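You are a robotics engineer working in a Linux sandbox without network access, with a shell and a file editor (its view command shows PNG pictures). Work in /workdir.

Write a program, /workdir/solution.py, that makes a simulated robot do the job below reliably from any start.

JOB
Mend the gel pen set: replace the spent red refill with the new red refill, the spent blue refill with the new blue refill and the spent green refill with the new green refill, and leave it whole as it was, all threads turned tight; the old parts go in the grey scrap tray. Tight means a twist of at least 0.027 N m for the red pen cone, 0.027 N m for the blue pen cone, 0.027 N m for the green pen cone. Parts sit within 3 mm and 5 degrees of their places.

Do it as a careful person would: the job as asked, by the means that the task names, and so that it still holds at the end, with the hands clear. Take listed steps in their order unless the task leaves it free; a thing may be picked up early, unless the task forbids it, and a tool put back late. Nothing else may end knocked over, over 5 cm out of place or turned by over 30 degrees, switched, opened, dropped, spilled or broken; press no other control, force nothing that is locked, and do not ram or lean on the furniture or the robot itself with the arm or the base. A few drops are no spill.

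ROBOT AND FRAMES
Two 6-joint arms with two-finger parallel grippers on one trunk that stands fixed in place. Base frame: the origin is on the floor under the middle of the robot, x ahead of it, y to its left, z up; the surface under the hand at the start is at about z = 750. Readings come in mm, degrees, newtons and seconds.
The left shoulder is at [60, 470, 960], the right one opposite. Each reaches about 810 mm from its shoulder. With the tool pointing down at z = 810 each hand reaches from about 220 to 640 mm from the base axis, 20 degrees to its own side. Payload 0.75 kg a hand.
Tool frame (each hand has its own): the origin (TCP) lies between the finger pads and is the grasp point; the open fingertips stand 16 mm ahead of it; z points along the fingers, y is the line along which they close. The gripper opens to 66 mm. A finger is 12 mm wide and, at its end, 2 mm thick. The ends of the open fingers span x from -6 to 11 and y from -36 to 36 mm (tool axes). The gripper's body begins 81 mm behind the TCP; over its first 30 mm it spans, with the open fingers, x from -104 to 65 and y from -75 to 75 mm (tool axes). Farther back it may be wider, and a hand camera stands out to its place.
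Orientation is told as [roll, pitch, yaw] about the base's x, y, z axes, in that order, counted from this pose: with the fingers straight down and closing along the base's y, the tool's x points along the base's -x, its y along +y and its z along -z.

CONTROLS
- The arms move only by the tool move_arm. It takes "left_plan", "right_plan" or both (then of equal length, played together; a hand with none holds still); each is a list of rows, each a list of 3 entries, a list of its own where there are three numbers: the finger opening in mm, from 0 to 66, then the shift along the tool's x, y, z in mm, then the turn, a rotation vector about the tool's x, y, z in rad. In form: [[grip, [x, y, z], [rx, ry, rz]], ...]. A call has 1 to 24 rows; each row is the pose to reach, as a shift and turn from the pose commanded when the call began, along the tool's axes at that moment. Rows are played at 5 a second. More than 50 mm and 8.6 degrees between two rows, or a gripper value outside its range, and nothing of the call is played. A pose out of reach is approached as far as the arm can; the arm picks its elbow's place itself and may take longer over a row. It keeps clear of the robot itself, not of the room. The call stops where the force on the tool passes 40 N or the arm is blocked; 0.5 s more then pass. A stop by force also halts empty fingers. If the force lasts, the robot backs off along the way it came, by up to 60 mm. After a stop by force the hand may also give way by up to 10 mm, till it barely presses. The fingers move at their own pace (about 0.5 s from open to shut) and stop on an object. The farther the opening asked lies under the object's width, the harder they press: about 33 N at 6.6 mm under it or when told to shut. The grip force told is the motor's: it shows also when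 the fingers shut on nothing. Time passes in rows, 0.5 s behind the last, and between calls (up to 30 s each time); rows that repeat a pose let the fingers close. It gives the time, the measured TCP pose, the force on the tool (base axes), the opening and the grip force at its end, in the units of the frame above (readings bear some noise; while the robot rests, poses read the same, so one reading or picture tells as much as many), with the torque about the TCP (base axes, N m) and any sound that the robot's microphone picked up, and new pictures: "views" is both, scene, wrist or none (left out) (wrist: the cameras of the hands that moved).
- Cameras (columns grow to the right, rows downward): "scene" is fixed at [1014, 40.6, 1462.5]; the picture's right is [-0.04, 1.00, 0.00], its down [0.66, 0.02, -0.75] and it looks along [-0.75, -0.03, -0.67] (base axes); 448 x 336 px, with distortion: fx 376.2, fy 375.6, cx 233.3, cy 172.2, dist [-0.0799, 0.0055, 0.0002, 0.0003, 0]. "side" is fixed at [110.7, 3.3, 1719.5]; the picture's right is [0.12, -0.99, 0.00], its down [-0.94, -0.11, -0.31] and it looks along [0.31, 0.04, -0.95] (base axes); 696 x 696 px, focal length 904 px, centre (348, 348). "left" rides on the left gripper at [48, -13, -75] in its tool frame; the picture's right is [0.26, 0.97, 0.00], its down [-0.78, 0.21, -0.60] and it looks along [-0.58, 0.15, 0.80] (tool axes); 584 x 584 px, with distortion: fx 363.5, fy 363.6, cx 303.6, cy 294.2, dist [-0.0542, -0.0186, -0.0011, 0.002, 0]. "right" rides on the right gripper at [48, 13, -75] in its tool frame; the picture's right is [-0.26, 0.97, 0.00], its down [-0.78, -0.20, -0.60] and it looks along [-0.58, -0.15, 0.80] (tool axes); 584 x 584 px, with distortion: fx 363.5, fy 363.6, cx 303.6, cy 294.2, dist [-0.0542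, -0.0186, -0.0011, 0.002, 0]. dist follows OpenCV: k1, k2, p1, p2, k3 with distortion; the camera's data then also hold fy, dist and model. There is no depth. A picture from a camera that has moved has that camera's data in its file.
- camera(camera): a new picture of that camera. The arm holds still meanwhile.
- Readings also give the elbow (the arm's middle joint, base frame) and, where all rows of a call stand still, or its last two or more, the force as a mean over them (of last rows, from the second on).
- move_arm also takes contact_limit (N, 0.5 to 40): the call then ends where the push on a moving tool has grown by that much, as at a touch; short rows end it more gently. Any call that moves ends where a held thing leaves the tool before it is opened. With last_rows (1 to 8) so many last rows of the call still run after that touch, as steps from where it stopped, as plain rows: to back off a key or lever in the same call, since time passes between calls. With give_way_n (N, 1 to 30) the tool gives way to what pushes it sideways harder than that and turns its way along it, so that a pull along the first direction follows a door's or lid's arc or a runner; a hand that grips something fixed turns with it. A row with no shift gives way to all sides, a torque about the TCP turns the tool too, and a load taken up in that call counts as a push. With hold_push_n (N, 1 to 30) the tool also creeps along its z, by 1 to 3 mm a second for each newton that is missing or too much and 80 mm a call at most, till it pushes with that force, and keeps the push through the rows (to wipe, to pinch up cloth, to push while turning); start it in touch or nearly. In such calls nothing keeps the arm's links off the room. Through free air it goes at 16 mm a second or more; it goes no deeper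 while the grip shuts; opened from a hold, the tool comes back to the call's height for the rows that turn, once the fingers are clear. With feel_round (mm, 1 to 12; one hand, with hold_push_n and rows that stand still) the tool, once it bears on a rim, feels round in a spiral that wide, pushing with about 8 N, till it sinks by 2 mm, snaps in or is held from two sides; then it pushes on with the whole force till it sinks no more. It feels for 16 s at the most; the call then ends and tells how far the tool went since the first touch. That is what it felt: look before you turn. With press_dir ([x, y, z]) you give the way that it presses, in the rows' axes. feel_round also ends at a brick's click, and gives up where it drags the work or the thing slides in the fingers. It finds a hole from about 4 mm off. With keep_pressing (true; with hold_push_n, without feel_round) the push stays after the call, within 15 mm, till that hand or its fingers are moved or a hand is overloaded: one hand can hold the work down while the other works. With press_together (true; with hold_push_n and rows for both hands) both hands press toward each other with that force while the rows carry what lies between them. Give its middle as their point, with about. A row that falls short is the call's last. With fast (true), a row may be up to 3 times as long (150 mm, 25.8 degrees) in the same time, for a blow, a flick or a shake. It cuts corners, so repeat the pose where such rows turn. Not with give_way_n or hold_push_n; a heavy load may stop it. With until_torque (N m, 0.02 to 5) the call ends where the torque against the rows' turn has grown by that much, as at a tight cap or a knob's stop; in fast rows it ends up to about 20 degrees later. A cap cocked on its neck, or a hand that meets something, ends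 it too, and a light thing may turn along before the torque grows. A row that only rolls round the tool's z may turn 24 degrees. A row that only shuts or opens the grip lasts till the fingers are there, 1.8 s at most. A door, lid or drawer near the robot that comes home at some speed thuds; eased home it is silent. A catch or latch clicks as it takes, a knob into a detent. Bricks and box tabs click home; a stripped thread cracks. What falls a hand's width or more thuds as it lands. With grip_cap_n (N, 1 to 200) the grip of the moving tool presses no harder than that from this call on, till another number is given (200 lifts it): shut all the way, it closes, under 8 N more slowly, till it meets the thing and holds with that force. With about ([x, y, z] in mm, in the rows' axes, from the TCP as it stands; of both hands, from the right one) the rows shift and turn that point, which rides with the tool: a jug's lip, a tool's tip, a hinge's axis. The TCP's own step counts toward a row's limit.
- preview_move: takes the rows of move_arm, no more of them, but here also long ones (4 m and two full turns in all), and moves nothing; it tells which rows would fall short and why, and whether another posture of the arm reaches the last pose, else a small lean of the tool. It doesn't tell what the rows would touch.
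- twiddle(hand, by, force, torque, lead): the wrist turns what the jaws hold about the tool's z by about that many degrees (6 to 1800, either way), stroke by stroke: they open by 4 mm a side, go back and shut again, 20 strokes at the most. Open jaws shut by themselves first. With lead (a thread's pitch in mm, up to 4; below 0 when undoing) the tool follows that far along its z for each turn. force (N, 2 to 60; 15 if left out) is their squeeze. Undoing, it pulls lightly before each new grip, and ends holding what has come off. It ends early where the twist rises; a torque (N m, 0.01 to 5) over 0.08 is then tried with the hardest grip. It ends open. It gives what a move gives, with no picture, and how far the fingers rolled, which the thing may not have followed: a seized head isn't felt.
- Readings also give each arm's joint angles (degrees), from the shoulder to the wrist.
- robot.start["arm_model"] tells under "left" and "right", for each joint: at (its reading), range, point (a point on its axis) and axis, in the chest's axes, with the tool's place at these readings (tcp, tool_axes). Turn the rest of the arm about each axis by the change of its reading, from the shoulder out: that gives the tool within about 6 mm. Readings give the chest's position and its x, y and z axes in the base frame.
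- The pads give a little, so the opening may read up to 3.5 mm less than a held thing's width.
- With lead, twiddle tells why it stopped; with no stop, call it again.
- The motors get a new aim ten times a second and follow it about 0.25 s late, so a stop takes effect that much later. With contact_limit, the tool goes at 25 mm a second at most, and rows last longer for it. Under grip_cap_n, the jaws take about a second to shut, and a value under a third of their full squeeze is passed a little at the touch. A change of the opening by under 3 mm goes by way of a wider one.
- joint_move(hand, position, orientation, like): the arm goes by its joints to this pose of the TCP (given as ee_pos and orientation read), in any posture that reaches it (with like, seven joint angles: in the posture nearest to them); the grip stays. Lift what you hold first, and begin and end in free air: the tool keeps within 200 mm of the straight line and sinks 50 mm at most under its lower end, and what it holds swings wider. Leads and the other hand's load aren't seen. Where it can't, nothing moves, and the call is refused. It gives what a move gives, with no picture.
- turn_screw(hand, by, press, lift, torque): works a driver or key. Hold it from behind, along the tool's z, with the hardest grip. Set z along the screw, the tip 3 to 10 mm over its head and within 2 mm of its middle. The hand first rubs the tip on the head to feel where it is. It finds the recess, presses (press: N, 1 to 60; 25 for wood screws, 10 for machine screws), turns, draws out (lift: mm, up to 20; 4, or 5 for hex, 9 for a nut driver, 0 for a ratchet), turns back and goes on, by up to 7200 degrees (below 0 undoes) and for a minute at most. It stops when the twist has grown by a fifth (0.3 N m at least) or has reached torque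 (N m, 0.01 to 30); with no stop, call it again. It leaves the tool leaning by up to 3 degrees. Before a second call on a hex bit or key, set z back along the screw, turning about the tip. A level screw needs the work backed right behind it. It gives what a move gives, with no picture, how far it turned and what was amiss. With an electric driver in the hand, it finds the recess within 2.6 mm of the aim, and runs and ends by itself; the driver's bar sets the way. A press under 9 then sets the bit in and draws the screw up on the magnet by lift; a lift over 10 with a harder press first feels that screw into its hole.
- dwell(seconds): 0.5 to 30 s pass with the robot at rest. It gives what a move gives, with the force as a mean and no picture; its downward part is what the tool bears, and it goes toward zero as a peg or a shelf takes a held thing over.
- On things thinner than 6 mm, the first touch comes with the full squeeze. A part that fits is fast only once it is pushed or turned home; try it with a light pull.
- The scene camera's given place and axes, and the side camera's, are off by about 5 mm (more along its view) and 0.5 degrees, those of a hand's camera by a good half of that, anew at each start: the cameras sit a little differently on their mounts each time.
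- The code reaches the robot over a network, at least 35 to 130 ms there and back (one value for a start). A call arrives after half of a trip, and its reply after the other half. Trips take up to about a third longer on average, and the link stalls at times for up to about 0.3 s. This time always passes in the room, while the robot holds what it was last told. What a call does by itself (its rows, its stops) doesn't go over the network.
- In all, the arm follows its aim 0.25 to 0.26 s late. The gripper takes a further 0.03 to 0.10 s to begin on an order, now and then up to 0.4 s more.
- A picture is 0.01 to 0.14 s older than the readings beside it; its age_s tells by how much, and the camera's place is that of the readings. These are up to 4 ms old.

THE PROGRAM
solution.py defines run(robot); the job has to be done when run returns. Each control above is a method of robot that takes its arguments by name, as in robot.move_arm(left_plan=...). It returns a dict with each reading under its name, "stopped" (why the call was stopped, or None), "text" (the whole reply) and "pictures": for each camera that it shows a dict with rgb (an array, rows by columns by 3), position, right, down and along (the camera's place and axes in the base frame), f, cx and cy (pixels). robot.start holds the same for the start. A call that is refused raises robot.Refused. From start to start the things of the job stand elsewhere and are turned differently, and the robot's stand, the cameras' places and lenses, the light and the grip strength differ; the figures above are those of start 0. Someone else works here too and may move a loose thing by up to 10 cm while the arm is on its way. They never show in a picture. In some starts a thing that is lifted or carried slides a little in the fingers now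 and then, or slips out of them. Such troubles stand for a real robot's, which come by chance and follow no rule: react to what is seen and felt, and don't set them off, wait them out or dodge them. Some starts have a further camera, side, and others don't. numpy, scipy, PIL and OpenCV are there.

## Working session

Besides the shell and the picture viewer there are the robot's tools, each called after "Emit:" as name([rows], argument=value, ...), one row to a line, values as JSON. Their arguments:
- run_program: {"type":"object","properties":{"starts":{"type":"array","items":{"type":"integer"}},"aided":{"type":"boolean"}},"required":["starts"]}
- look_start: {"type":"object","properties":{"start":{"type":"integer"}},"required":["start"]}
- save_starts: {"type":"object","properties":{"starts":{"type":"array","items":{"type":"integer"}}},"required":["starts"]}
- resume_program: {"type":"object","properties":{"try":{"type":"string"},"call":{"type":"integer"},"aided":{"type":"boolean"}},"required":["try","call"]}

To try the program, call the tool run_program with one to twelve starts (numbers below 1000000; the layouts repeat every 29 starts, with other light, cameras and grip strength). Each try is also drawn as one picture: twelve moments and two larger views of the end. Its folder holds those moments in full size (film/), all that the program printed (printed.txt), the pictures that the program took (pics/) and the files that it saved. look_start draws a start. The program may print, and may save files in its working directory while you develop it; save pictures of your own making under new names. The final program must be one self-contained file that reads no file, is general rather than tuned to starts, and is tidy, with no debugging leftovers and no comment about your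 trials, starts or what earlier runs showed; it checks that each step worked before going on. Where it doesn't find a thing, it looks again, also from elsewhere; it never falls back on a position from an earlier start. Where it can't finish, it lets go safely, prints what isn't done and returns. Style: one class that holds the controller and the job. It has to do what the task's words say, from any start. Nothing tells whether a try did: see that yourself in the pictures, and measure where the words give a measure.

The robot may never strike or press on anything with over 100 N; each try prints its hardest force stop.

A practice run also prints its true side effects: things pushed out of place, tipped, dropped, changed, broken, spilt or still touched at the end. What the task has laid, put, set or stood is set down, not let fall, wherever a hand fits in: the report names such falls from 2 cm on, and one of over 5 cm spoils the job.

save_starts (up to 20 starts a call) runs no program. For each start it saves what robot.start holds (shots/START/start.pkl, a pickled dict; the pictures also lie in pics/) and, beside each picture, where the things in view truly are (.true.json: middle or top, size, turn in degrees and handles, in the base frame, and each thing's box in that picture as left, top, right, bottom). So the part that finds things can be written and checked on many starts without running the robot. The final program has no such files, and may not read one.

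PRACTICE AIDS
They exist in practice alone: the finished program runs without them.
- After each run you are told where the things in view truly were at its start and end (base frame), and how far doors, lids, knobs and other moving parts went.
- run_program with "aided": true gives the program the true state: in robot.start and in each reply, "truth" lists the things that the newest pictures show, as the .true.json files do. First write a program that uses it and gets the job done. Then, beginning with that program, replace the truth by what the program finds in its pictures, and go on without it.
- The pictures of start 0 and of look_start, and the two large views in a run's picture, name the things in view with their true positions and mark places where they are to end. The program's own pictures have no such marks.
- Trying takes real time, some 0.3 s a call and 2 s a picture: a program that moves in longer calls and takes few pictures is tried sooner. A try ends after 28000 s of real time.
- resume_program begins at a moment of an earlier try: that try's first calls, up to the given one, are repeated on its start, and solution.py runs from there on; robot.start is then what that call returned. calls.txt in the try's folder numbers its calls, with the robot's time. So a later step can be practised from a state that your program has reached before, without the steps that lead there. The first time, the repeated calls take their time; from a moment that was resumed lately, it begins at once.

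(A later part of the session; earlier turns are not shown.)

View /workdir/m_side.png

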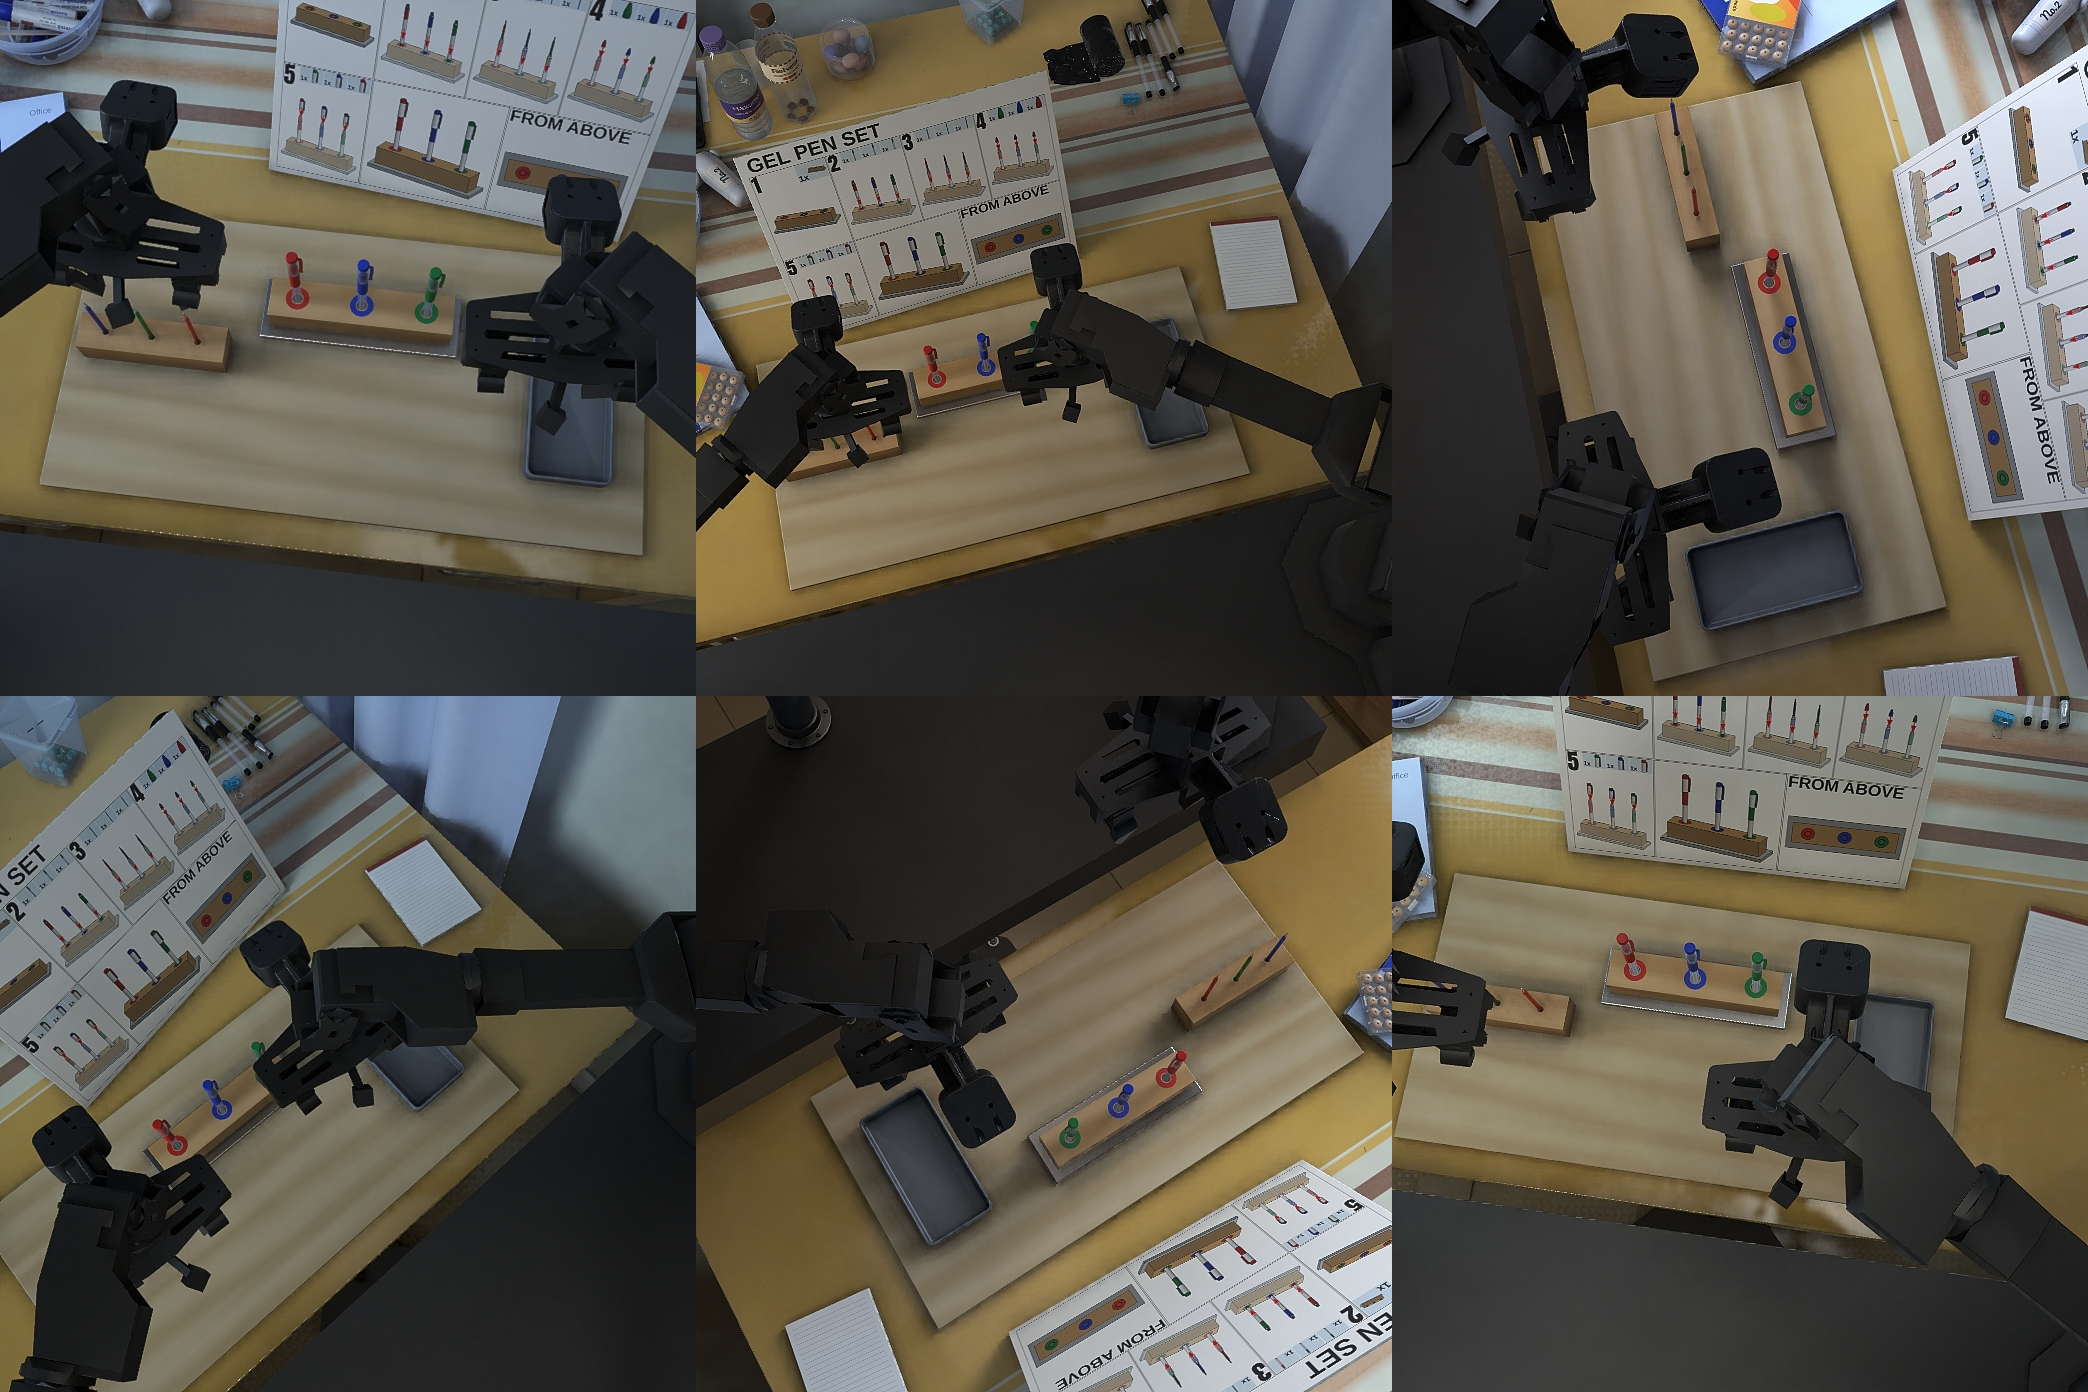

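```bash
cd /workdir; cat > tab.py <<'E'
import json,pickle,glob,os
for s in range(29):
    d=pickle.load(open(f'shots/{s}/start.pkl','rb'))
    t={}
    for f in glob.glob(f'shots/{s}/pics/*.true.json'):
        t.update({x['name']:x for x in json.load(open(f))['things']})
    g=t['grey scrap tray']
    print(s,len(d['pictures']), ' '.join(f"{c[0]}:{t[c+' pen barrel']['centre']}" for c in('red','blue','green')),t['red pen barrel']['yaw'],
    ' '.join(f"{c[0]}:{t['new '+c+' refill']['centre'][:2]}" for c in('red','blue','green')),g.get('top',g.get('centre')),g['yaw'],g['size'], d['left_ee_pos'],d['right_ee_pos'])
    if 'top' not in g: print(g)
E
python3 tab.py | sed 's/\.0//g'
```

```text
0 4 r:[460, 100, 827] b:[460, 30, 827] g:[460, -40, 827] -90 r:[400, 200] b:[400, 300] g:[400, 250] [390, -205, 763] -90 [84, 174] [365.7, 202.5, 1036.2] [327.9, -129.5, 1035.4]
1 4 r:[460, 0, 827] b:[460, -70, 827] g:[460, -140, 827] -90 r:[400, 100] b:[400, 200] g:[400, 150] [390, -305, 763] -90 [84, 174] [336.4, 106.1, 1035.2] [316.8, -155, 1060.6]
2 4 r:[460, 150, 827] b:[460, 80, 827] g:[460, 10, 827] -90 r:[400, 250] b:[400, 350] g:[400, 300] [390, -155, 763] -90 [84, 174] [289.6, 202.7, 1111.7] [278.2, -76.2, 1061.8]
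3 4 r:[460, 100, 827] b:[460, 30, 827] g:[460, -40, 827] -90 r:[400, 200] b:[400, 300] g:[400, 250] [390, -205, 763] -90 [84, 174] [317.4, 155.6, 1036.1] [345.4, -69.6, 1034.3]
4 4 r:[460, 150, 827] b:[460, 80, 827] g:[460, 10, 827] -90 r:[400, 250] b:[400, 350] g:[400, 300] [390, -155, 763] -90 [84, 174] [297.3, 191.5, 1135.2] [346, -69.2, 1034.2]
5 4 r:[460, 100, 827] b:[460, 30, 827] g:[460, -40, 827] -90 r:[400, 200] b:[400, 300] g:[400, 250] [390, -205, 763] -90 [84, 174] [294.2, 197, 1128.7] [269.7, -101.9, 1085]
6 4 r:[460, 100, 827] b:[460, 30, 827] g:[460, -40, 827] -90 r:[400, 200] b:[400, 300] g:[400, 250] [390, -205, 763] -90 [84, 174] [321.8, 143.6, 1035.4] [274.2, -89.8, 1102.5]
7 4 r:[460, 100, 827] b:[460, 30, 827] g:[460, -40, 827] -90 r:[400, 200] b:[400, 300] g:[400, 250] [390, -205, 763] -90 [84, 174] [319.8, 150.1, 1035.9] [277.6, -79.4, 1100.4]
8 4 r:[460, 100, 827] b:[460, 30, 827] g:[460, -40, 827] -90 r:[400, 200] b:[400, 300] g:[400, 250] [390, -205, 763] -90 [84, 174] [317.6, 154.1, 1035.7] [330.9, -119.6, 1035.5]
9 4 r:[460, 0, 827] b:[460, -70, 827] g:[460, -140, 827] -90 r:[400, 100] b:[400, 200] g:[400, 150] [390, -305, 770] -90 [90, 180, 22] [338.9, 98.1, 1035.2] [361, -209.5, 1036.4]
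{'name': 'grey scrap tray', 'centre': [390, -305, 770], 'size': [90, 180, 22], 'yaw': -90, 'tilt': 0, 'foot_top_z': [759, 781]}
10 4 r:[460, 100, 827] b:[460, 30, 827] g:[460, -40, 827] -90 r:[400, 200] b:[400, 300] g:[400, 250] [390, -205, 763] -90 [84, 174] [316.4, 156.8, 1036.2] [337.3, -102.2, 1035.1]
11 4 r:[460, 100, 827] b:[460, 30, 827] g:[460, -40, 827] -90 r:[400, 200] b:[400, 300] g:[400, 250] [390, -205, 763] -90 [84, 174] [260.1, 127, 1098.9] [335.1, -107.2, 1035.5]
12 4 r:[460, 100, 827] b:[460, 30, 827] g:[460, -40, 827] -90 r:[400, 200] b:[400, 300] g:[400, 250] [390, -205, 763] -90 [84, 174] [320.9, 146.9, 1035.7] [278.6, -73.3, 1071.3]
13 4 r:[460, 100, 827] b:[460, 30, 827] g:[460, -40, 827] -90 r:[400, 200] b:[400, 300] g:[400, 250] [390, -205, 770] -90 [90, 180, 22] [313, 163.9, 1035.8] [341.7, -86.8, 1034.8]
{'name': 'grey scrap tray', 'centre': [390, -205, 770], 'size': [90, 180, 22], 'yaw': -90, 'tilt': 0, 'foot_top_z': [759, 781], 'box': [-63, 109, -27, 210]}
14 4 r:[460, 0, 827] b:[460, -70, 827] g:[460, -140, 827] -90 r:[400, 100] b:[400, 200] g:[400, 150] [390, -305, 770] -90 [90, 180, 22] [271.5, 99.9, 1093.9] [313.1, -164, 1035.9]
{'name': 'grey scrap tray', 'centre': [390, -305, 770], 'size': [90, 180, 22], 'yaw': -90, 'tilt': 0, 'foot_top_z': [759, 781], 'box': [-63, 129, -41, 204]}
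15 4 r:[460, 0, 827] b:[460, -70, 827] g:[460, -140, 827] -90 r:[400, 100] b:[400, 200] g:[400, 150] [348, -63, 770] 173 [90, 180, 22] [327, 134, 1035.7] [260.7, -124.5, 1094.8]
{'name': 'grey scrap tray', 'centre': [348, -63, 770], 'size': [90, 180, 22], 'yaw': 173, 'tilt': 0, 'foot_top_z': [759, 781], 'box': [-59, -59, 195, 164]}
16 4 r:[460, 100, 827] b:[460, 30, 827] g:[460, -40, 827] -90 r:[400, 200] b:[400, 300] g:[400, 250] [390, -205, 763] -90 [84, 174] [356.2, 217.6, 1036] [339.1, -97.5, 1035.6]
17 4 r:[460, 150, 827] b:[460, 80, 827] g:[460, 10, 827] -90 r:[400, 250] b:[400, 350] g:[400, 300] [390, -155, 763] -90 [84, 174] [373.5, 294.8, 1075.3] [286.8, -32.4, 1078.9]
18 4 r:[460, 100, 827] b:[460, 30, 827] g:[460, -40, 827] -90 r:[400, 200] b:[400, 300] g:[400, 250] [390, -205, 763] -90 [84, 174] [373.6, 249.3, 1068.9] [272.2, -95.5, 1082.6]
19 4 r:[460, 150, 827] b:[460, 80, 827] g:[460, 10, 827] -90 r:[400, 250] b:[400, 350] g:[400, 300] [390, -155, 763] -90 [84, 174] [377.8, 318.7, 1085.5] [349.9, -40.9, 1034.2]
20 4 r:[460, 100, 827] b:[460, 30, 827] g:[460, -40, 827] -90 r:[400, 200] b:[400, 300] g:[400, 250] [390, -205, 763] -90 [84, 174] [310, 170.4, 1089.2] [335.3, -109.5, 1034.5]
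21 4 r:[460, 100, 827] b:[460, 30, 827] g:[460, -40, 827] -90 r:[400, 200] b:[400, 300] g:[400, 250] [390, -205, 770] -90 [90, 180, 22] [315.2, 159.6, 1035.6] [337.9, -99.2, 1034.9]
{'name': 'grey scrap tray', 'centre': [390, -205, 770], 'size': [90, 180, 22], 'yaw': -90, 'tilt': 0, 'foot_top_z': [759, 781], 'box': [-63, 100, -25, 212]}
22 4 r:[460, 150, 827] b:[460, 80, 827] g:[460, 10, 827] -90 r:[400, 250] b:[400, 350] g:[400, 300] [390, -155, 770] -90 [90, 180, 22] [325.9, 262.7, 1126.3] [343.2, -77, 1034.7]
{'name': 'grey scrap tray', 'centre': [390, -155, 770], 'size': [90, 180, 22], 'yaw': -90, 'tilt': 0, 'foot_top_z': [759, 781], 'box': [-61, 8, 19, 181]}
23 4 r:[460, 100, 827] b:[460, 30, 827] g:[460, -40, 827] -90 r:[400, 200] b:[400, 300] g:[400, 250] [390, -205, 770] -90 [90, 180, 22] [305.7, 178.3, 1094.5] [275.5, -84.3, 1088.1]
{'name': 'grey scrap tray', 'centre': [390, -205, 770], 'size': [90, 180, 22], 'yaw': -90, 'tilt': 0, 'foot_top_z': [759, 781], 'box': [-60, 99, -28, 180]}
24 4 r:[460, 100, 827] b:[460, 30, 827] g:[460, -40, 827] -90 r:[400, 200] b:[400, 300] g:[400, 250] [390, -205, 763] -90 [84, 174] [309.6, 170.6, 1080.1] [271.3, -99.2, 1097.2]
25 4 r:[460, 0, 827] b:[460, -70, 827] g:[460, -140, 827] -90 r:[400, 100] b:[400, 200] g:[400, 150] [390, -305, 763] -90 [84, 174] [329.7, 125.3, 1036.2] [296.2, -193.2, 1097.6]
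26 4 r:[460, 150, 827] b:[460, 80, 827] g:[460, 10, 827] -90 r:[400, 250] b:[400, 350] g:[400, 300] [390, -155, 770] -90 [90, 180, 22] [276.4, 221.4, 1143.8] [283, -57.8, 1086.1]
{'name': 'grey scrap tray', 'centre': [390, -155, 770], 'size': [90, 180, 22], 'yaw': -90, 'tilt': 0, 'foot_top_z': [759, 781], 'box': [-51, 28, 63, 197]}
27 4 r:[460, 100, 827] b:[460, 30, 827] g:[460, -40, 827] -90 r:[400, 200] b:[400, 300] g:[400, 250] [390, -205, 763] -90 [84, 174] [295.1, 194.3, 1108.5] [281.6, -62.3, 1084.3]
28 4 r:[460, 150, 827] b:[460, 80, 827] g:[460, 10, 827] -90 r:[400, 250] b:[400, 350] g:[400, 300] [390, -155, 763] -90 [84, 174] [341.9, 240.5, 1088.7] [339.6, -93.4, 1034.9]
```

```bash
cd /workdir; cat > solution.py <<'E'
import os, sys, numpy as np
from scipy.spatial.transform import Rotation as Rot
R0=np.diag([-1.,1,-1])
def rot(o): return Rot.from_euler('xyz',o,degrees=True).as_matrix()@R0
def run(robot):
    print(os.getcwd(), os.listdir('.'), os.path.exists('/workdir/tab.py'), sys.version, os.cpu_count())
    print([a for a in dir(robot) if not a.startswith('_')])
    s=robot.start
    print(s.keys())
    print(s.get('truth'))
    P={h:np.array(s[h+'_ee_pos']) for h in('left','right')}
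    R={h:rot(s[h+'_orientation']) for h in('left','right')}
    def go(h,p,o,g=66,views='none',n=None):
        Rt=rot(o); d=R[h].T@(np.array(p)-P[h]); rv=Rot.from_matrix(R[h].T@Rt).as_rotvec()
        n=n or int(max(2,np.linalg.norm(d)/30+1,np.degrees(np.linalg.norm(rv))/7+1))
        rows=[[g,list(d*(i+1)/n),list(rv*(i+1)/n)] for i in range(n)]
        print('PREVIEW',robot.preview_move(**{h+'_plan':rows})['text'])
        r=robot.move_arm(**{h+'_plan':rows},views=views)
        P[h]=np.array(p,float);R[h]=Rt
        print('GO',h,p,o); print(r['text']); print([k for k in r])
        return r
    go('right',[400,-60,960],[0,-20,0],views='both')
    go('right',[430,-40,900],[0,-40,0],views='wrist')
    go('right',[430,-40,1000],[0,-70,0],views='wrist')
    go('right',[330,-200,1030],[0,0,0])
    go('left',[400,200,930],[0,0,0],views='wrist')
    go('left',[460,100,940],[0,0,0],views='wrist')
    go('left',[460,30,940],[0,0,0],views='wrist')
    print(robot.dwell(seconds=1)['text'])
    r=robot.camera(camera='side'); print(r['text'])
E
```

```text
(no output)
```

Emit:
run_program(starts=[0], aided=true)

```text
start 0: the program ran to its end; ended at 14 s after 16 calls; force stops 0; side effects: none; picture: runs/003_start0/film.png
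truly, at the start (base frame, mm): red pen barrel middle [460.0, 100.0, 827.0], turned -90.0 degrees; new red refill middle [400.0, 200.0, 823.0], turned -90.0 degrees; blue pen barrel middle [460.0, 30.0, 827.0], turned -90.0 degrees; new blue refill middle [400.0, 300.0, 823.0], turned -90.0 degrees; green pen barrel middle [460.0, -40.0, 827.0], turned -90.0 degrees; new green refill middle [400.0, 250.0, 823.0], turned -90.0 degrees; red pen cone middle [460.0, 100.0, 890.0], turned -90.0 degrees; red pen cap middle [460.0, 99.0, 897.0], turned -90.0 degrees; blue pen cone middle [460.0, 30.0, 890.0], turned -90.0 degrees; blue pen cap middle [460.0, 29.0, 897.0], turned -90.0 degrees; green pen cone middle [460.0, -40.0, 890.0], turned -90.0 degrees; green pen cap middle [460.0, -41.0, 897.0], turned -90.0 degrees; spent red refill middle [460.0, 100.0, 839.0], turned -90.0 degrees; spent blue refill middle [460.0, 30.0, 839.0], turned -90.0 degrees; spent green refill middle [460.0, -40.0, 839.0], turned -90.0 degrees; grey scrap tray top [390.0, -205.0, 763.0], turned -90.0 degrees
truly, at the end (base frame, mm): red pen barrel middle [460.0, 100.0, 827.0], turned -90.0 degrees; new red refill middle [400.0, 200.0, 823.0], turned -90.0 degrees; blue pen barrel middle [460.0, 30.0, 827.0], turned -90.0 degrees; new blue refill middle [400.0, 300.0, 823.0], turned -90.0 degrees; green pen barrel middle [460.0, -40.0, 827.0], turned -90.0 degrees; new green refill middle [400.0, 250.0, 823.0], turned -90.0 degrees; red pen cone middle [460.0, 100.0, 890.0], turned -90.0 degrees; red pen cap middle [460.0, 99.0, 897.0], turned -90.0 degrees; blue pen cone middle [460.0, 30.0, 890.0], turned -90.0 degrees; blue pen cap middle [460.0, 29.0, 897.0], turned -90.0 degrees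; green pen cone middle [460.0, -40.0, 890.0], turned -90.0 degrees; green pen cap middle [460.0, -41.0, 897.0], turned -90.0 degrees; spent red refill middle [460.0, 100.0, 839.0], turned -90.0 degrees; spent blue refill middle [460.0, 30.0, 839.0], turned -90.0 degrees; spent green refill middle [460.0, -40.0, 839.0], turned -90.0 degrees; grey scrap tray top [390.0, -205.0, 763.0], turned -90.0 degrees
'right_width', 'right_grip_force', 'right_joint angles', 'right_elbow', "left joints allow a turn about the tool's z of", 'chest position', 'chest axes', 'truth', 'pictures']
PREVIEW left hand would fall short: row 3 (row 3: the arm is stretched; short by 24.0 mm and 0.0 degrees; no clear posture reaches the last pose from here; it does with the tool turned by [-30.0, 0.0, 0.0] degrees about the base axes)
GO left [460, 30, 940] [0, 0, 0]
t: 12.3
left_ee_pos: [459.1, 52.8, 941.7]
left_orientation: [-0.1, -0.1, -0.1]
left_force: [-7.9, 8.4, -1.3]
left_ft_torque: [-0.18, -0.13, -0.03]
left_width: 65.8
left_grip_force: 0.0
left_joint angles: [46.3, 57.8, 0.0, 18.5, 0.0, 103.7, 46.1]
left_elbow: [258.5, 262.0, 1071.0]
left hand out of reach, approached as far as the arm can: row 3 (row 3: the arm is stretched; short by 24.0 mm and 0.0 degrees)
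right_ee_pos: [329.4, -199.6, 1024.1]
right_orientation: [-0.6, 0.3, -0.1]
right_force: [2.9, 2.7, -3.9]
right_ft_torque: [0.07, -0.17, 0.0]
right_width: 66.1
right_grip_force: 0.1
right_joint angles: [45.2, 5.0, 0.0, 90.7, -0.1, 85.0, 45.3]
right_elbow: [119.9, -409.0, 1255.4]
left joints allow a turn about the tool's z of: [220.0, -120.0]
chest position: [0.1, -0.1, 960.0]
chest axes: [[1.0, 0.0, 0.0], [0.0, 1.0, 0.0], [0.0, 0.0, 1.0]]
['stopped', 'text', 't', 'left_ee_pos', 'left_orientation', 'left_force', 'left_ft_torque', 'left_width', 'left_grip_force', 'left_joint angles', 'left_elbow', 'left hand out of reach, approached as far as the arm can', 'right_ee_pos', 'right_orientation', 'right_force', 'right_ft_torque', 'right_width', 'right_grip_force', 'right_joint angles', 'right_elbow', "left joints allow a turn about the tool's z of", 'chest position', 'chest axes', 'truth', 'pictures']
t: 13.9
left_ee_pos: [459.3, 52.7, 941.7]
left_orientation: [-0.1, -0.2, -0.1]
left_force: [-6.9, 7.6, -0.8]
left_mean force: [-7.65, 7.96, -0.97]
left_ft_torque: [-0.18, -0.14, -0.02]
left_width: 65.8
left_grip_force: 0.0
left_joint angles: [46.2, 57.8, 0.0, 18.3, 0.0, 103.7, 46.1]
left_elbow: [256.1, 264.2, 1069.5]
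right_ee_pos: [329.5, -199.6, 1024.5]
right_orientation: [-0.5, 0.3, -0.1]
right_force: [1.9, 1.1, -2.2]
right_mean force: [1.7, 1.92, -3.1]
right_ft_torque: [0.01, -0.1, -0.02]
right_width: 66.1
right_grip_force: 0.0
right_joint angles: [45.2, 4.9, 0.0, 90.7, -0.1, 85.0, 45.3]
right_elbow: [119.9, -409.0, 1255.4]
chest position: [0.1, -0.1, 960.0]
chest axes: [[1.0, 0.0, 0.0], [0.0, 1.0, 0.0], [0.0, 0.0, 1.0]]
taken
```

```bash
cd /workdir; ls -R runs/003_start0; cat runs/003_start0/calls.txt | cut -c1-200; head -c 600 runs/003_start0/printed.txt; echo; grep -v "^\[{\|^\['stopped" runs/003_start0/printed.txt | grep -v "chest\|elbow" | cut -c1-400 | head -120
```

```text
runs/003_start0:
calls.txt
film
film.png
pics
printed.txt
solution.py

runs/003_start0/film:
00_0s.png
01_0s.png
02_2s.png
03_2s.png
04_2s.png
05_8s.png
06_8s.png
07_14s.png
08_14s.png
09_14s.png
10_14s.png
11_14s.png

runs/003_start0/pics:
000_left.json
000_left.png
000_right.json
000_right.png
000_scene.json
000_scene.png
000_side.json
000_side.png
002_right.json
002_right.png
002_scene.json
002_scene.png
004_right.json
004_right.png
006_right.json
006_right.png
011_left.json
011_left.png
013_left.json
013_left.png
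015_left.json
015_left.png
018_side.json
018_side.png
1 0.1 s preview_move
2 1.7 s move_arm
3 1.9 s preview_move
4 3.1 s move_arm
5 3.2 s preview_move
6 4.8 s move_arm
7 4.9 s preview_move
8 7.7 s move_arm
9 7.8 s preview_move
10 9.3 s move_arm
11 9.4 s preview_move
12 11.0 s move_arm
13 11.1 s preview_move
14 12.3 s move_arm
15 13.9 s dwell
16 14.0 s camera
/workdir/runs/003_start0 ['.link', 'solution.py', 'printed.txt', 'pics'] True 3.13.15 (main, Aug  5 2026, 12:25:43) [GCC 15.3.0] 2
['Refused', 'start']
dict_keys(['stopped', 'text', 't', 'left_ee_pos', 'left_orientation', 'left_force', 'left_ft_torque', 'left_width', 'left_grip_force', 'left_joint angles', 'left_elbow', 'right_ee_pos', 'right_orientation', 'right_force', 'right_ft_torque', 'right_width', 'right_grip_force', 'right_joint angles', 'right_elbow', 'chest position', 'chest axes', 'truth', 'pictures', 'arm_model'])
[{'name': 'red pen barrel', 'centre': [460.0, 100.0, 827.0], 'size':
/workdir/runs/003_start0 ['.link', 'solution.py', 'printed.txt', 'pics'] True 3.13.15 (main, Aug  5 2026, 12:25:43) [GCC 15.3.0] 2
['Refused', 'start']
PREVIEW every row is in reach
GO right [400, -60, 960] [0, -20, 0]
t: 1.7
left_ee_pos: [366.1, 202.1, 1035.9]
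left_orientation: [0.5, 0.4, -0.1]
left_force: [4.6, -3.4, 2.0]
left_ft_torque: [0.14, 0.18, 0.04]
left_width: 65.8
left_grip_force: 0.0
left_joint angles: [41.2, 9.7, 0.0, 82.2, 0.0, 88.8, 41.1]
right_ee_pos: [398.7, -62.8, 960.6]
right_orientation: [-0.3, -19.2, 0.1]
right_force: [-6.1, -9.0, -0.6]
right_ft_torque: [-0.16, 0.19, -0.06]
right_width: 66.1
right_grip_force: 0.1
right_joint angles: [56.2, 28.3, 0.0, 70.6, -17.0, 71.2, 60.3]
right joints allow a turn about the tool's z of: [110.0, -230.0]
PREVIEW every row is in reach
GO right [430, -40, 900] [0, -40, 0]
t: 3.1
left_ee_pos: [366.0, 202.2, 1035.8]
left_orientation: [0.5, 0.5, -0.1]
left_force: [3.8, -3.8, 3.9]
left_ft_torque: [0.18, 0.13, 0.02]
left_width: 65.8
left_grip_force: 0.2
left_joint angles: [41.2, 9.7, 0.0, 82.2, 0.0, 88.8, 41.1]
right_ee_pos: [431.7, -39.8, 906.3]
right_orientation: [0.7, -39.8, -1.0]
right_force: [0.0, 1.3, 2.2]
right_ft_torque: [-0.09, 0.08, -0.17]
right_width: 66.1
right_grip_force: 0.0
right_joint angles: [60.4, 34.0, 0.0, 78.6, -43.4, 53.9, 83.4]
right joints allow a turn about the tool's z of: [90.0, -260.0]
PREVIEW every row is in reach
GO right [430, -40, 1000] [0, -70, 0]
t: 4.8
left_ee_pos: [365.9, 202.2, 1035.7]
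left_orientation: [0.5, 0.5, -0.1]
left_force: [4.7, -2.9, 2.6]
left_ft_torque: [0.12, 0.13, -0.02]
left_width: 65.8
left_grip_force: 0.0
left_joint angles: [41.2, 9.7, 0.0, 82.3, 0.0, 88.7, 41.1]
right_ee_pos: [431.5, -37.8, 989.4]
right_orientation: [-2.5, -69.2, 2.5]
right_force: [4.0, 9.9, -2.2]
right_ft_torque: [0.11, 0.14, 0.16]
right_width: 66.1
right_grip_force: 0.1
right_joint angles: [66.9, 29.7, 0.0, 86.1, -79.4, 61.1, 107.8]
right joints allow a turn about the tool's z of: [60.0, -280.0]
PREVIEW every row is in reach
GO right [330, -200, 1030] [0, 0, 0]
t: 7.7
left_ee_pos: [365.7, 202.3, 1035.6]
left_orientation: [0.5, 0.5, -0.1]
left_force: [3.9, -3.3, 2.1]
left_ft_torque: [0.12, 0.11, 0.01]
left_width: 65.8
left_grip_force: 0.0
left_joint angles: [41.2, 9.7, 0.0, 82.3, 0.0, 88.7, 41.1]
right_ee_pos: [329.8, -200.3, 1022.9]
right_orientation: [-0.8, 0.2, -0.1]
right_force: [0.7, -0.1, -4.1]
right_ft_torque: [0.11, -0.25, -0.01]
right_width: 66.1
right_grip_force: 0.1
right_joint angles: [45.2, 5.1, 0.0, 90.8, -0.4, 84.9, 45.3]
right joints allow a turn about the tool's z of: [130.0, -220.0]
PREVIEW every row is in reach
GO left [400, 200, 930] [0, 0, 0]
t: 9.3
left_ee_pos: [399.6, 198.4, 935.9]
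left_orientation: [-0.5, -0.7, -0.3]
left_force: [0.1, -1.1, 2.4]
left_ft_torque: [0.15, 0.05, -0.02]
left_width: 65.8
left_grip_force: 0.1
left_joint angles: [38.6, 17.4, 0.0, 90.6, 0.0, 71.2, 38.3]
right_ee_pos: [329.4, -199.9, 1023.5]
right_orientation: [-0.7, 0.4, -0.1]
right_force: [1.3, 1.7, -2.6]
right_ft_torque: [0.04, -0.16, -0.03]
right_width: 66.1
right_grip_force: 0.1
right_joint angles: [45.2, 5.0, 0.0, 90.8, -0.2, 85.0, 45.3]
left joints allow a turn about the tool's z of: [210.0, -130.0]
PREVIEW every row is in reach
GO left [460, 100, 940] [0, 0, 0]
t: 11.0
left_ee_pos: [460.3, 100.1, 941.9]
left_orientation: [0.1, 0.0, 0.1]
left_force: [-2.5, 2.7, 1.4]
left_ft_torque: [0.08, 0.14, -0.03]
left_width: 65.8
left_grip_force: 0.1
left_joint angles: [42.8, 42.1, 0.0, 48.0, 0.0, 90.0, 42.8]
right_ee_pos: [329.5, -199.9, 1024.0]
right_orientation: [-0.6, 0.3, -0.1]
right_force: [0.8, 1.5, -3.1]
right_ft_torque: [0.04, -0.15, -0.01]
right_width: 66.1
right_grip_force: 0.1
right_joint angles: [45.2, 5.0, 0.0, 90.7, -0.1, 85.0, 45.3]
left joints allow a turn about the tool's z of: [210.0, -130.0]
PREVIEW left hand would fall short: row 3 (row 3: the arm is stretched; short by 24.0 mm and 0.0 degrees; no clear posture reaches the last pose from here; it does with the tool turned by [-30.0, 0.0, 0.0] degrees about the base axes)
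GO left [460, 30, 940] [0, 0, 0]
t: 12.3
left_ee_pos: [459.1, 52.8, 941.7]
left_orientation: [-0.1, -0.1, -0.1]
left_force: [-7.9, 8.4, -1.3]
left_ft_torque: [-0.18, -0.13, -0.03]
left_width: 65.8
left_grip_force: 0.0
left_joint angles: [46.3, 57.8, 0.0, 18.5, 0.0, 103.7, 46.1]
```

View /workdir/runs/003_start0/film.png

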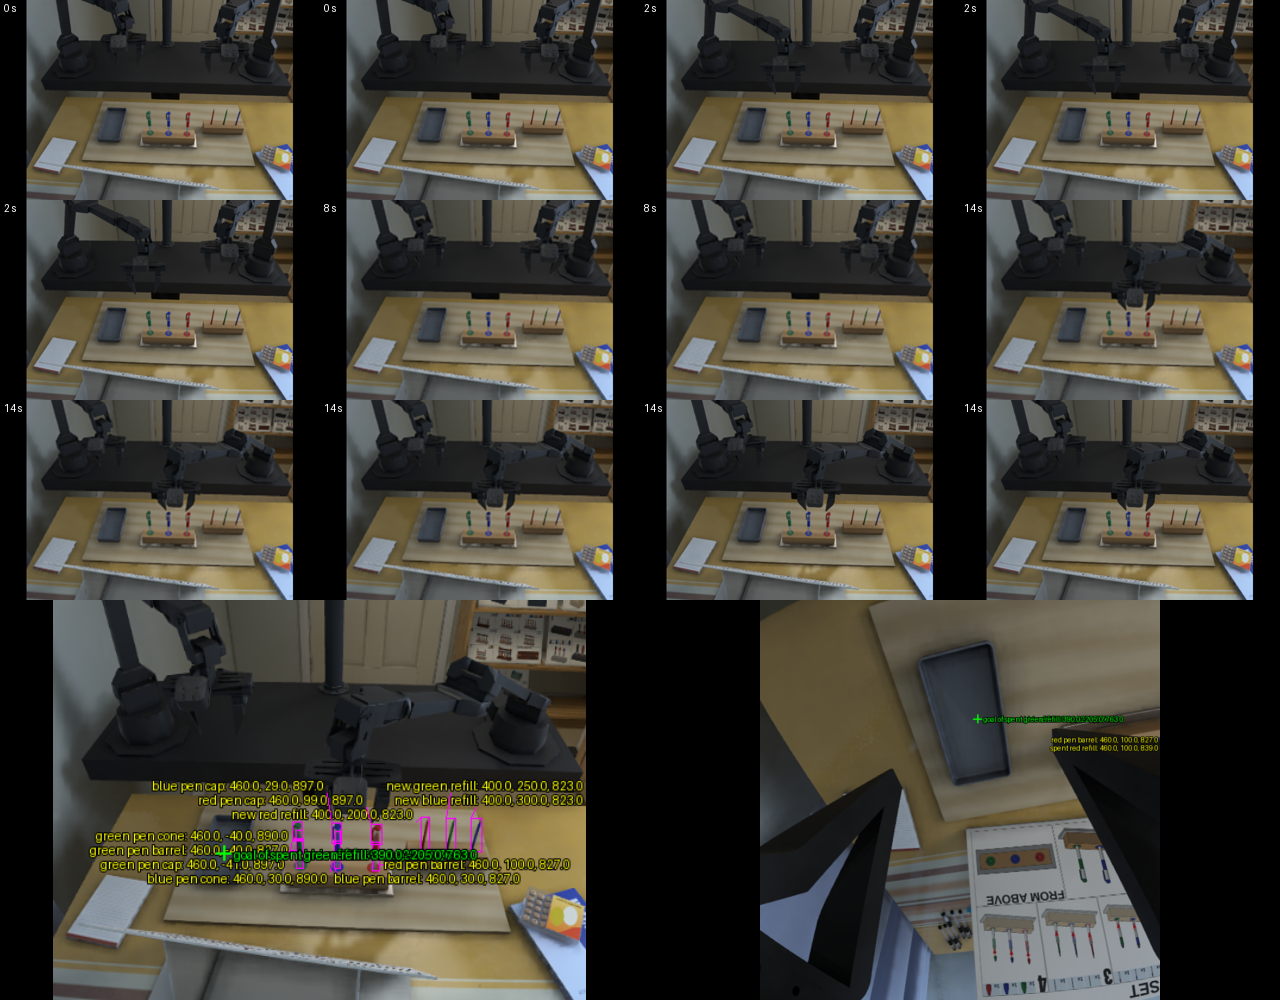

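```bash
cd /workdir; cat > mont.py <<'E'
import sys,glob
from PIL import Image, ImageDraw
# mont.py out cols scale files...
out,cols,sc=sys.argv[1],int(sys.argv[2]),float(sys.argv[3]); fs=sys.argv[4:]
ims=[Image.open(f).convert('RGB') for f in fs]
w=int(max(i.width for i in ims)*sc);h=int(max(i.height for i in ims)*sc)
W=Image.new('RGB',(w*cols,h*((len(ims)+cols-1)//cols)))
for k,(i,f) in enumerate(zip(ims,fs)):
    i=i.resize((int(i.width*sc),int(i.height*sc)),Image.LANCZOS)
    ImageDraw.Draw(i).text((3,3),f.split('/')[-1],fill=(255,255,0))
    W.paste(i,(w*(k%cols),h*(k//cols)))
W.save(out)
E
cd runs/003_start0/pics; python3 /workdir/mont.py /workdir/m.png 3 1.1 002_right.png 004_right.png 006_right.png 011_left.png 013_left.png 015_left.png
```

```text
(no output)
```

View /workdir/m.png

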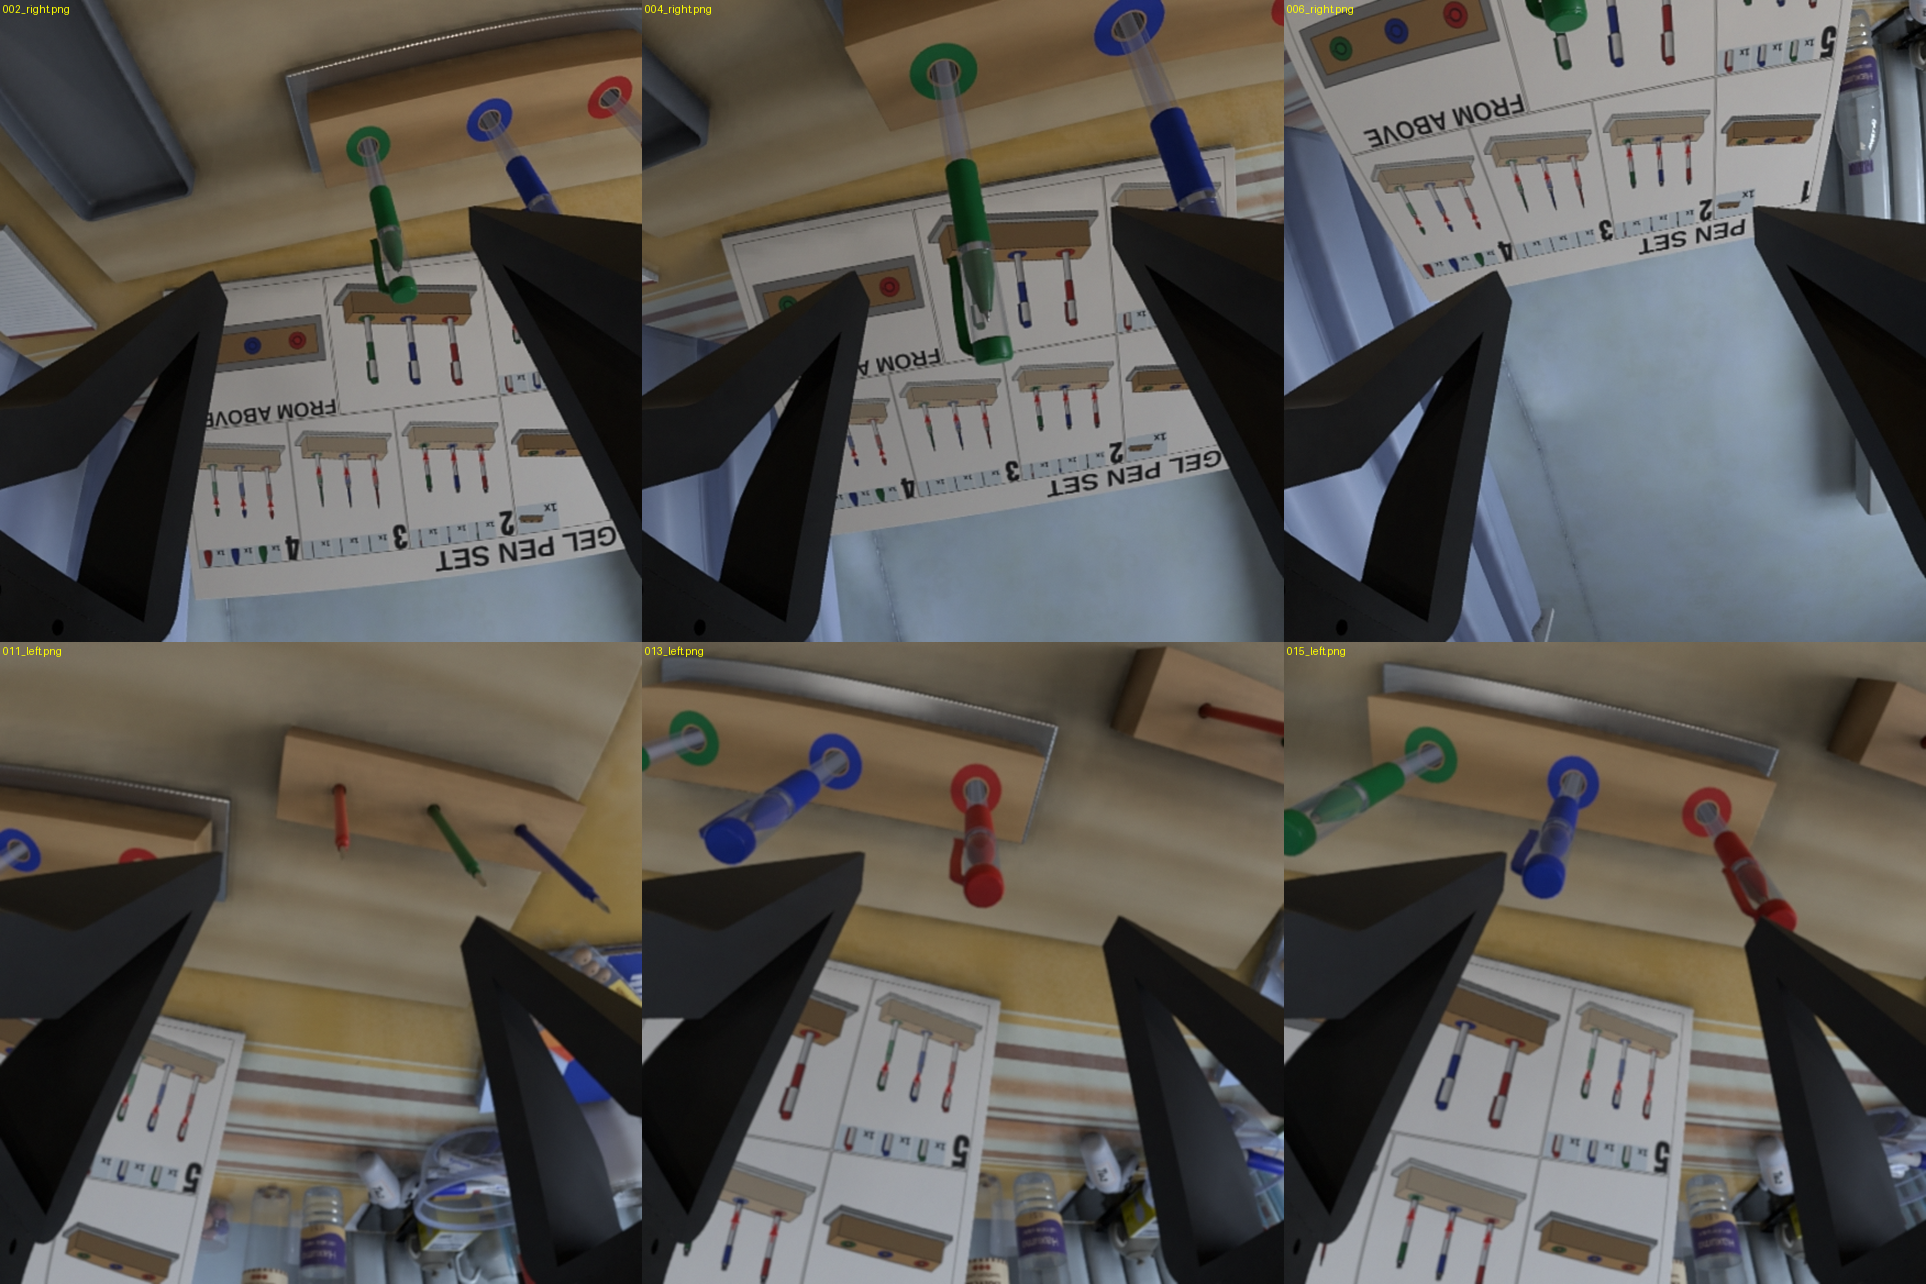

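```bash
cd /workdir; cat > geo.py <<'E'
import json, numpy as np, cv2
from PIL import Image
from scipy.spatial.transform import Rotation as Rot
from scipy.optimize import least_squares
def load(stem):
    d=json.load(open(stem+'.json')); d['rgb']=np.array(Image.open(stem+'.png').convert('RGB')); return d
def camRT(p): return np.array([p['right'],p['down'],p['along']],float).T, np.array(p['position'],float)
def proj_c(p,X):
    X=np.atleast_2d(X); x=X[:,0]/X[:,2]; y=X[:,1]/X[:,2]
    k1,k2,p1,p2,k3=p.get('dist',[0]*5); r2=x*x+y*y; s=1+k1*r2+k2*r2**2+k3*r2**3
    xd=x*s+2*p1*x*y+p2*(r2+2*x*x); yd=y*s+p1*(r2+2*y*y)+2*p2*x*y
    return np.stack([p['f']*xd+p['cx'],p.get('fy',p['f'])*yd+p['cy']],1)
def proj(p,X,R=None,t=None):
    if R is None: R,t=camRT(p)
    return proj_c(p,(np.atleast_2d(X)-t)@R)
E
cat > crop.py <<'E'
import sys
from PIL import Image, ImageDraw
# crop.py out scale file:x0,y0,x1,y1 ...
out,sc=sys.argv[1],int(sys.argv[2]); ims=[]
for a in sys.argv[3:]:
    f,b=a.split(':'); b=[int(v) for v in b.split(',')]
    i=Image.open(f).convert('RGB').crop(b); i=i.resize((i.width*sc,i.height*sc),Image.BICUBIC)
    d=ImageDraw.Draw(i)
    for x in range((b[0]+19)//20*20,b[2],20): d.line([((x-b[0]+.5)*sc,0),((x-b[0]+.5)*sc,6)],fill='yellow'); d.text(((x-b[0])*sc,6),str(x),fill='yellow')
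    for y in range((b[1]+19)//20*20,b[3],20): d.line([(0,(y-b[1]+.5)*sc),(6,(y-b[1]+.5)*sc)],fill='yellow'); d.text((7,(y-b[1])*sc),str(y),fill='yellow')
    ims.append(i)
W=Image.new('RGB',(sum(i.width for i in ims),max(i.height for i in ims)));x=0
for i in ims: W.paste(i,(x,0)); x+=i.width
W.save(out)
E
P=runs/003_start0/pics; python3 crop.py m.png 4 $P/004_right.png:220,20,360,340 $P/011_left.png:280,100,570,280
```

```text
(no output)
```

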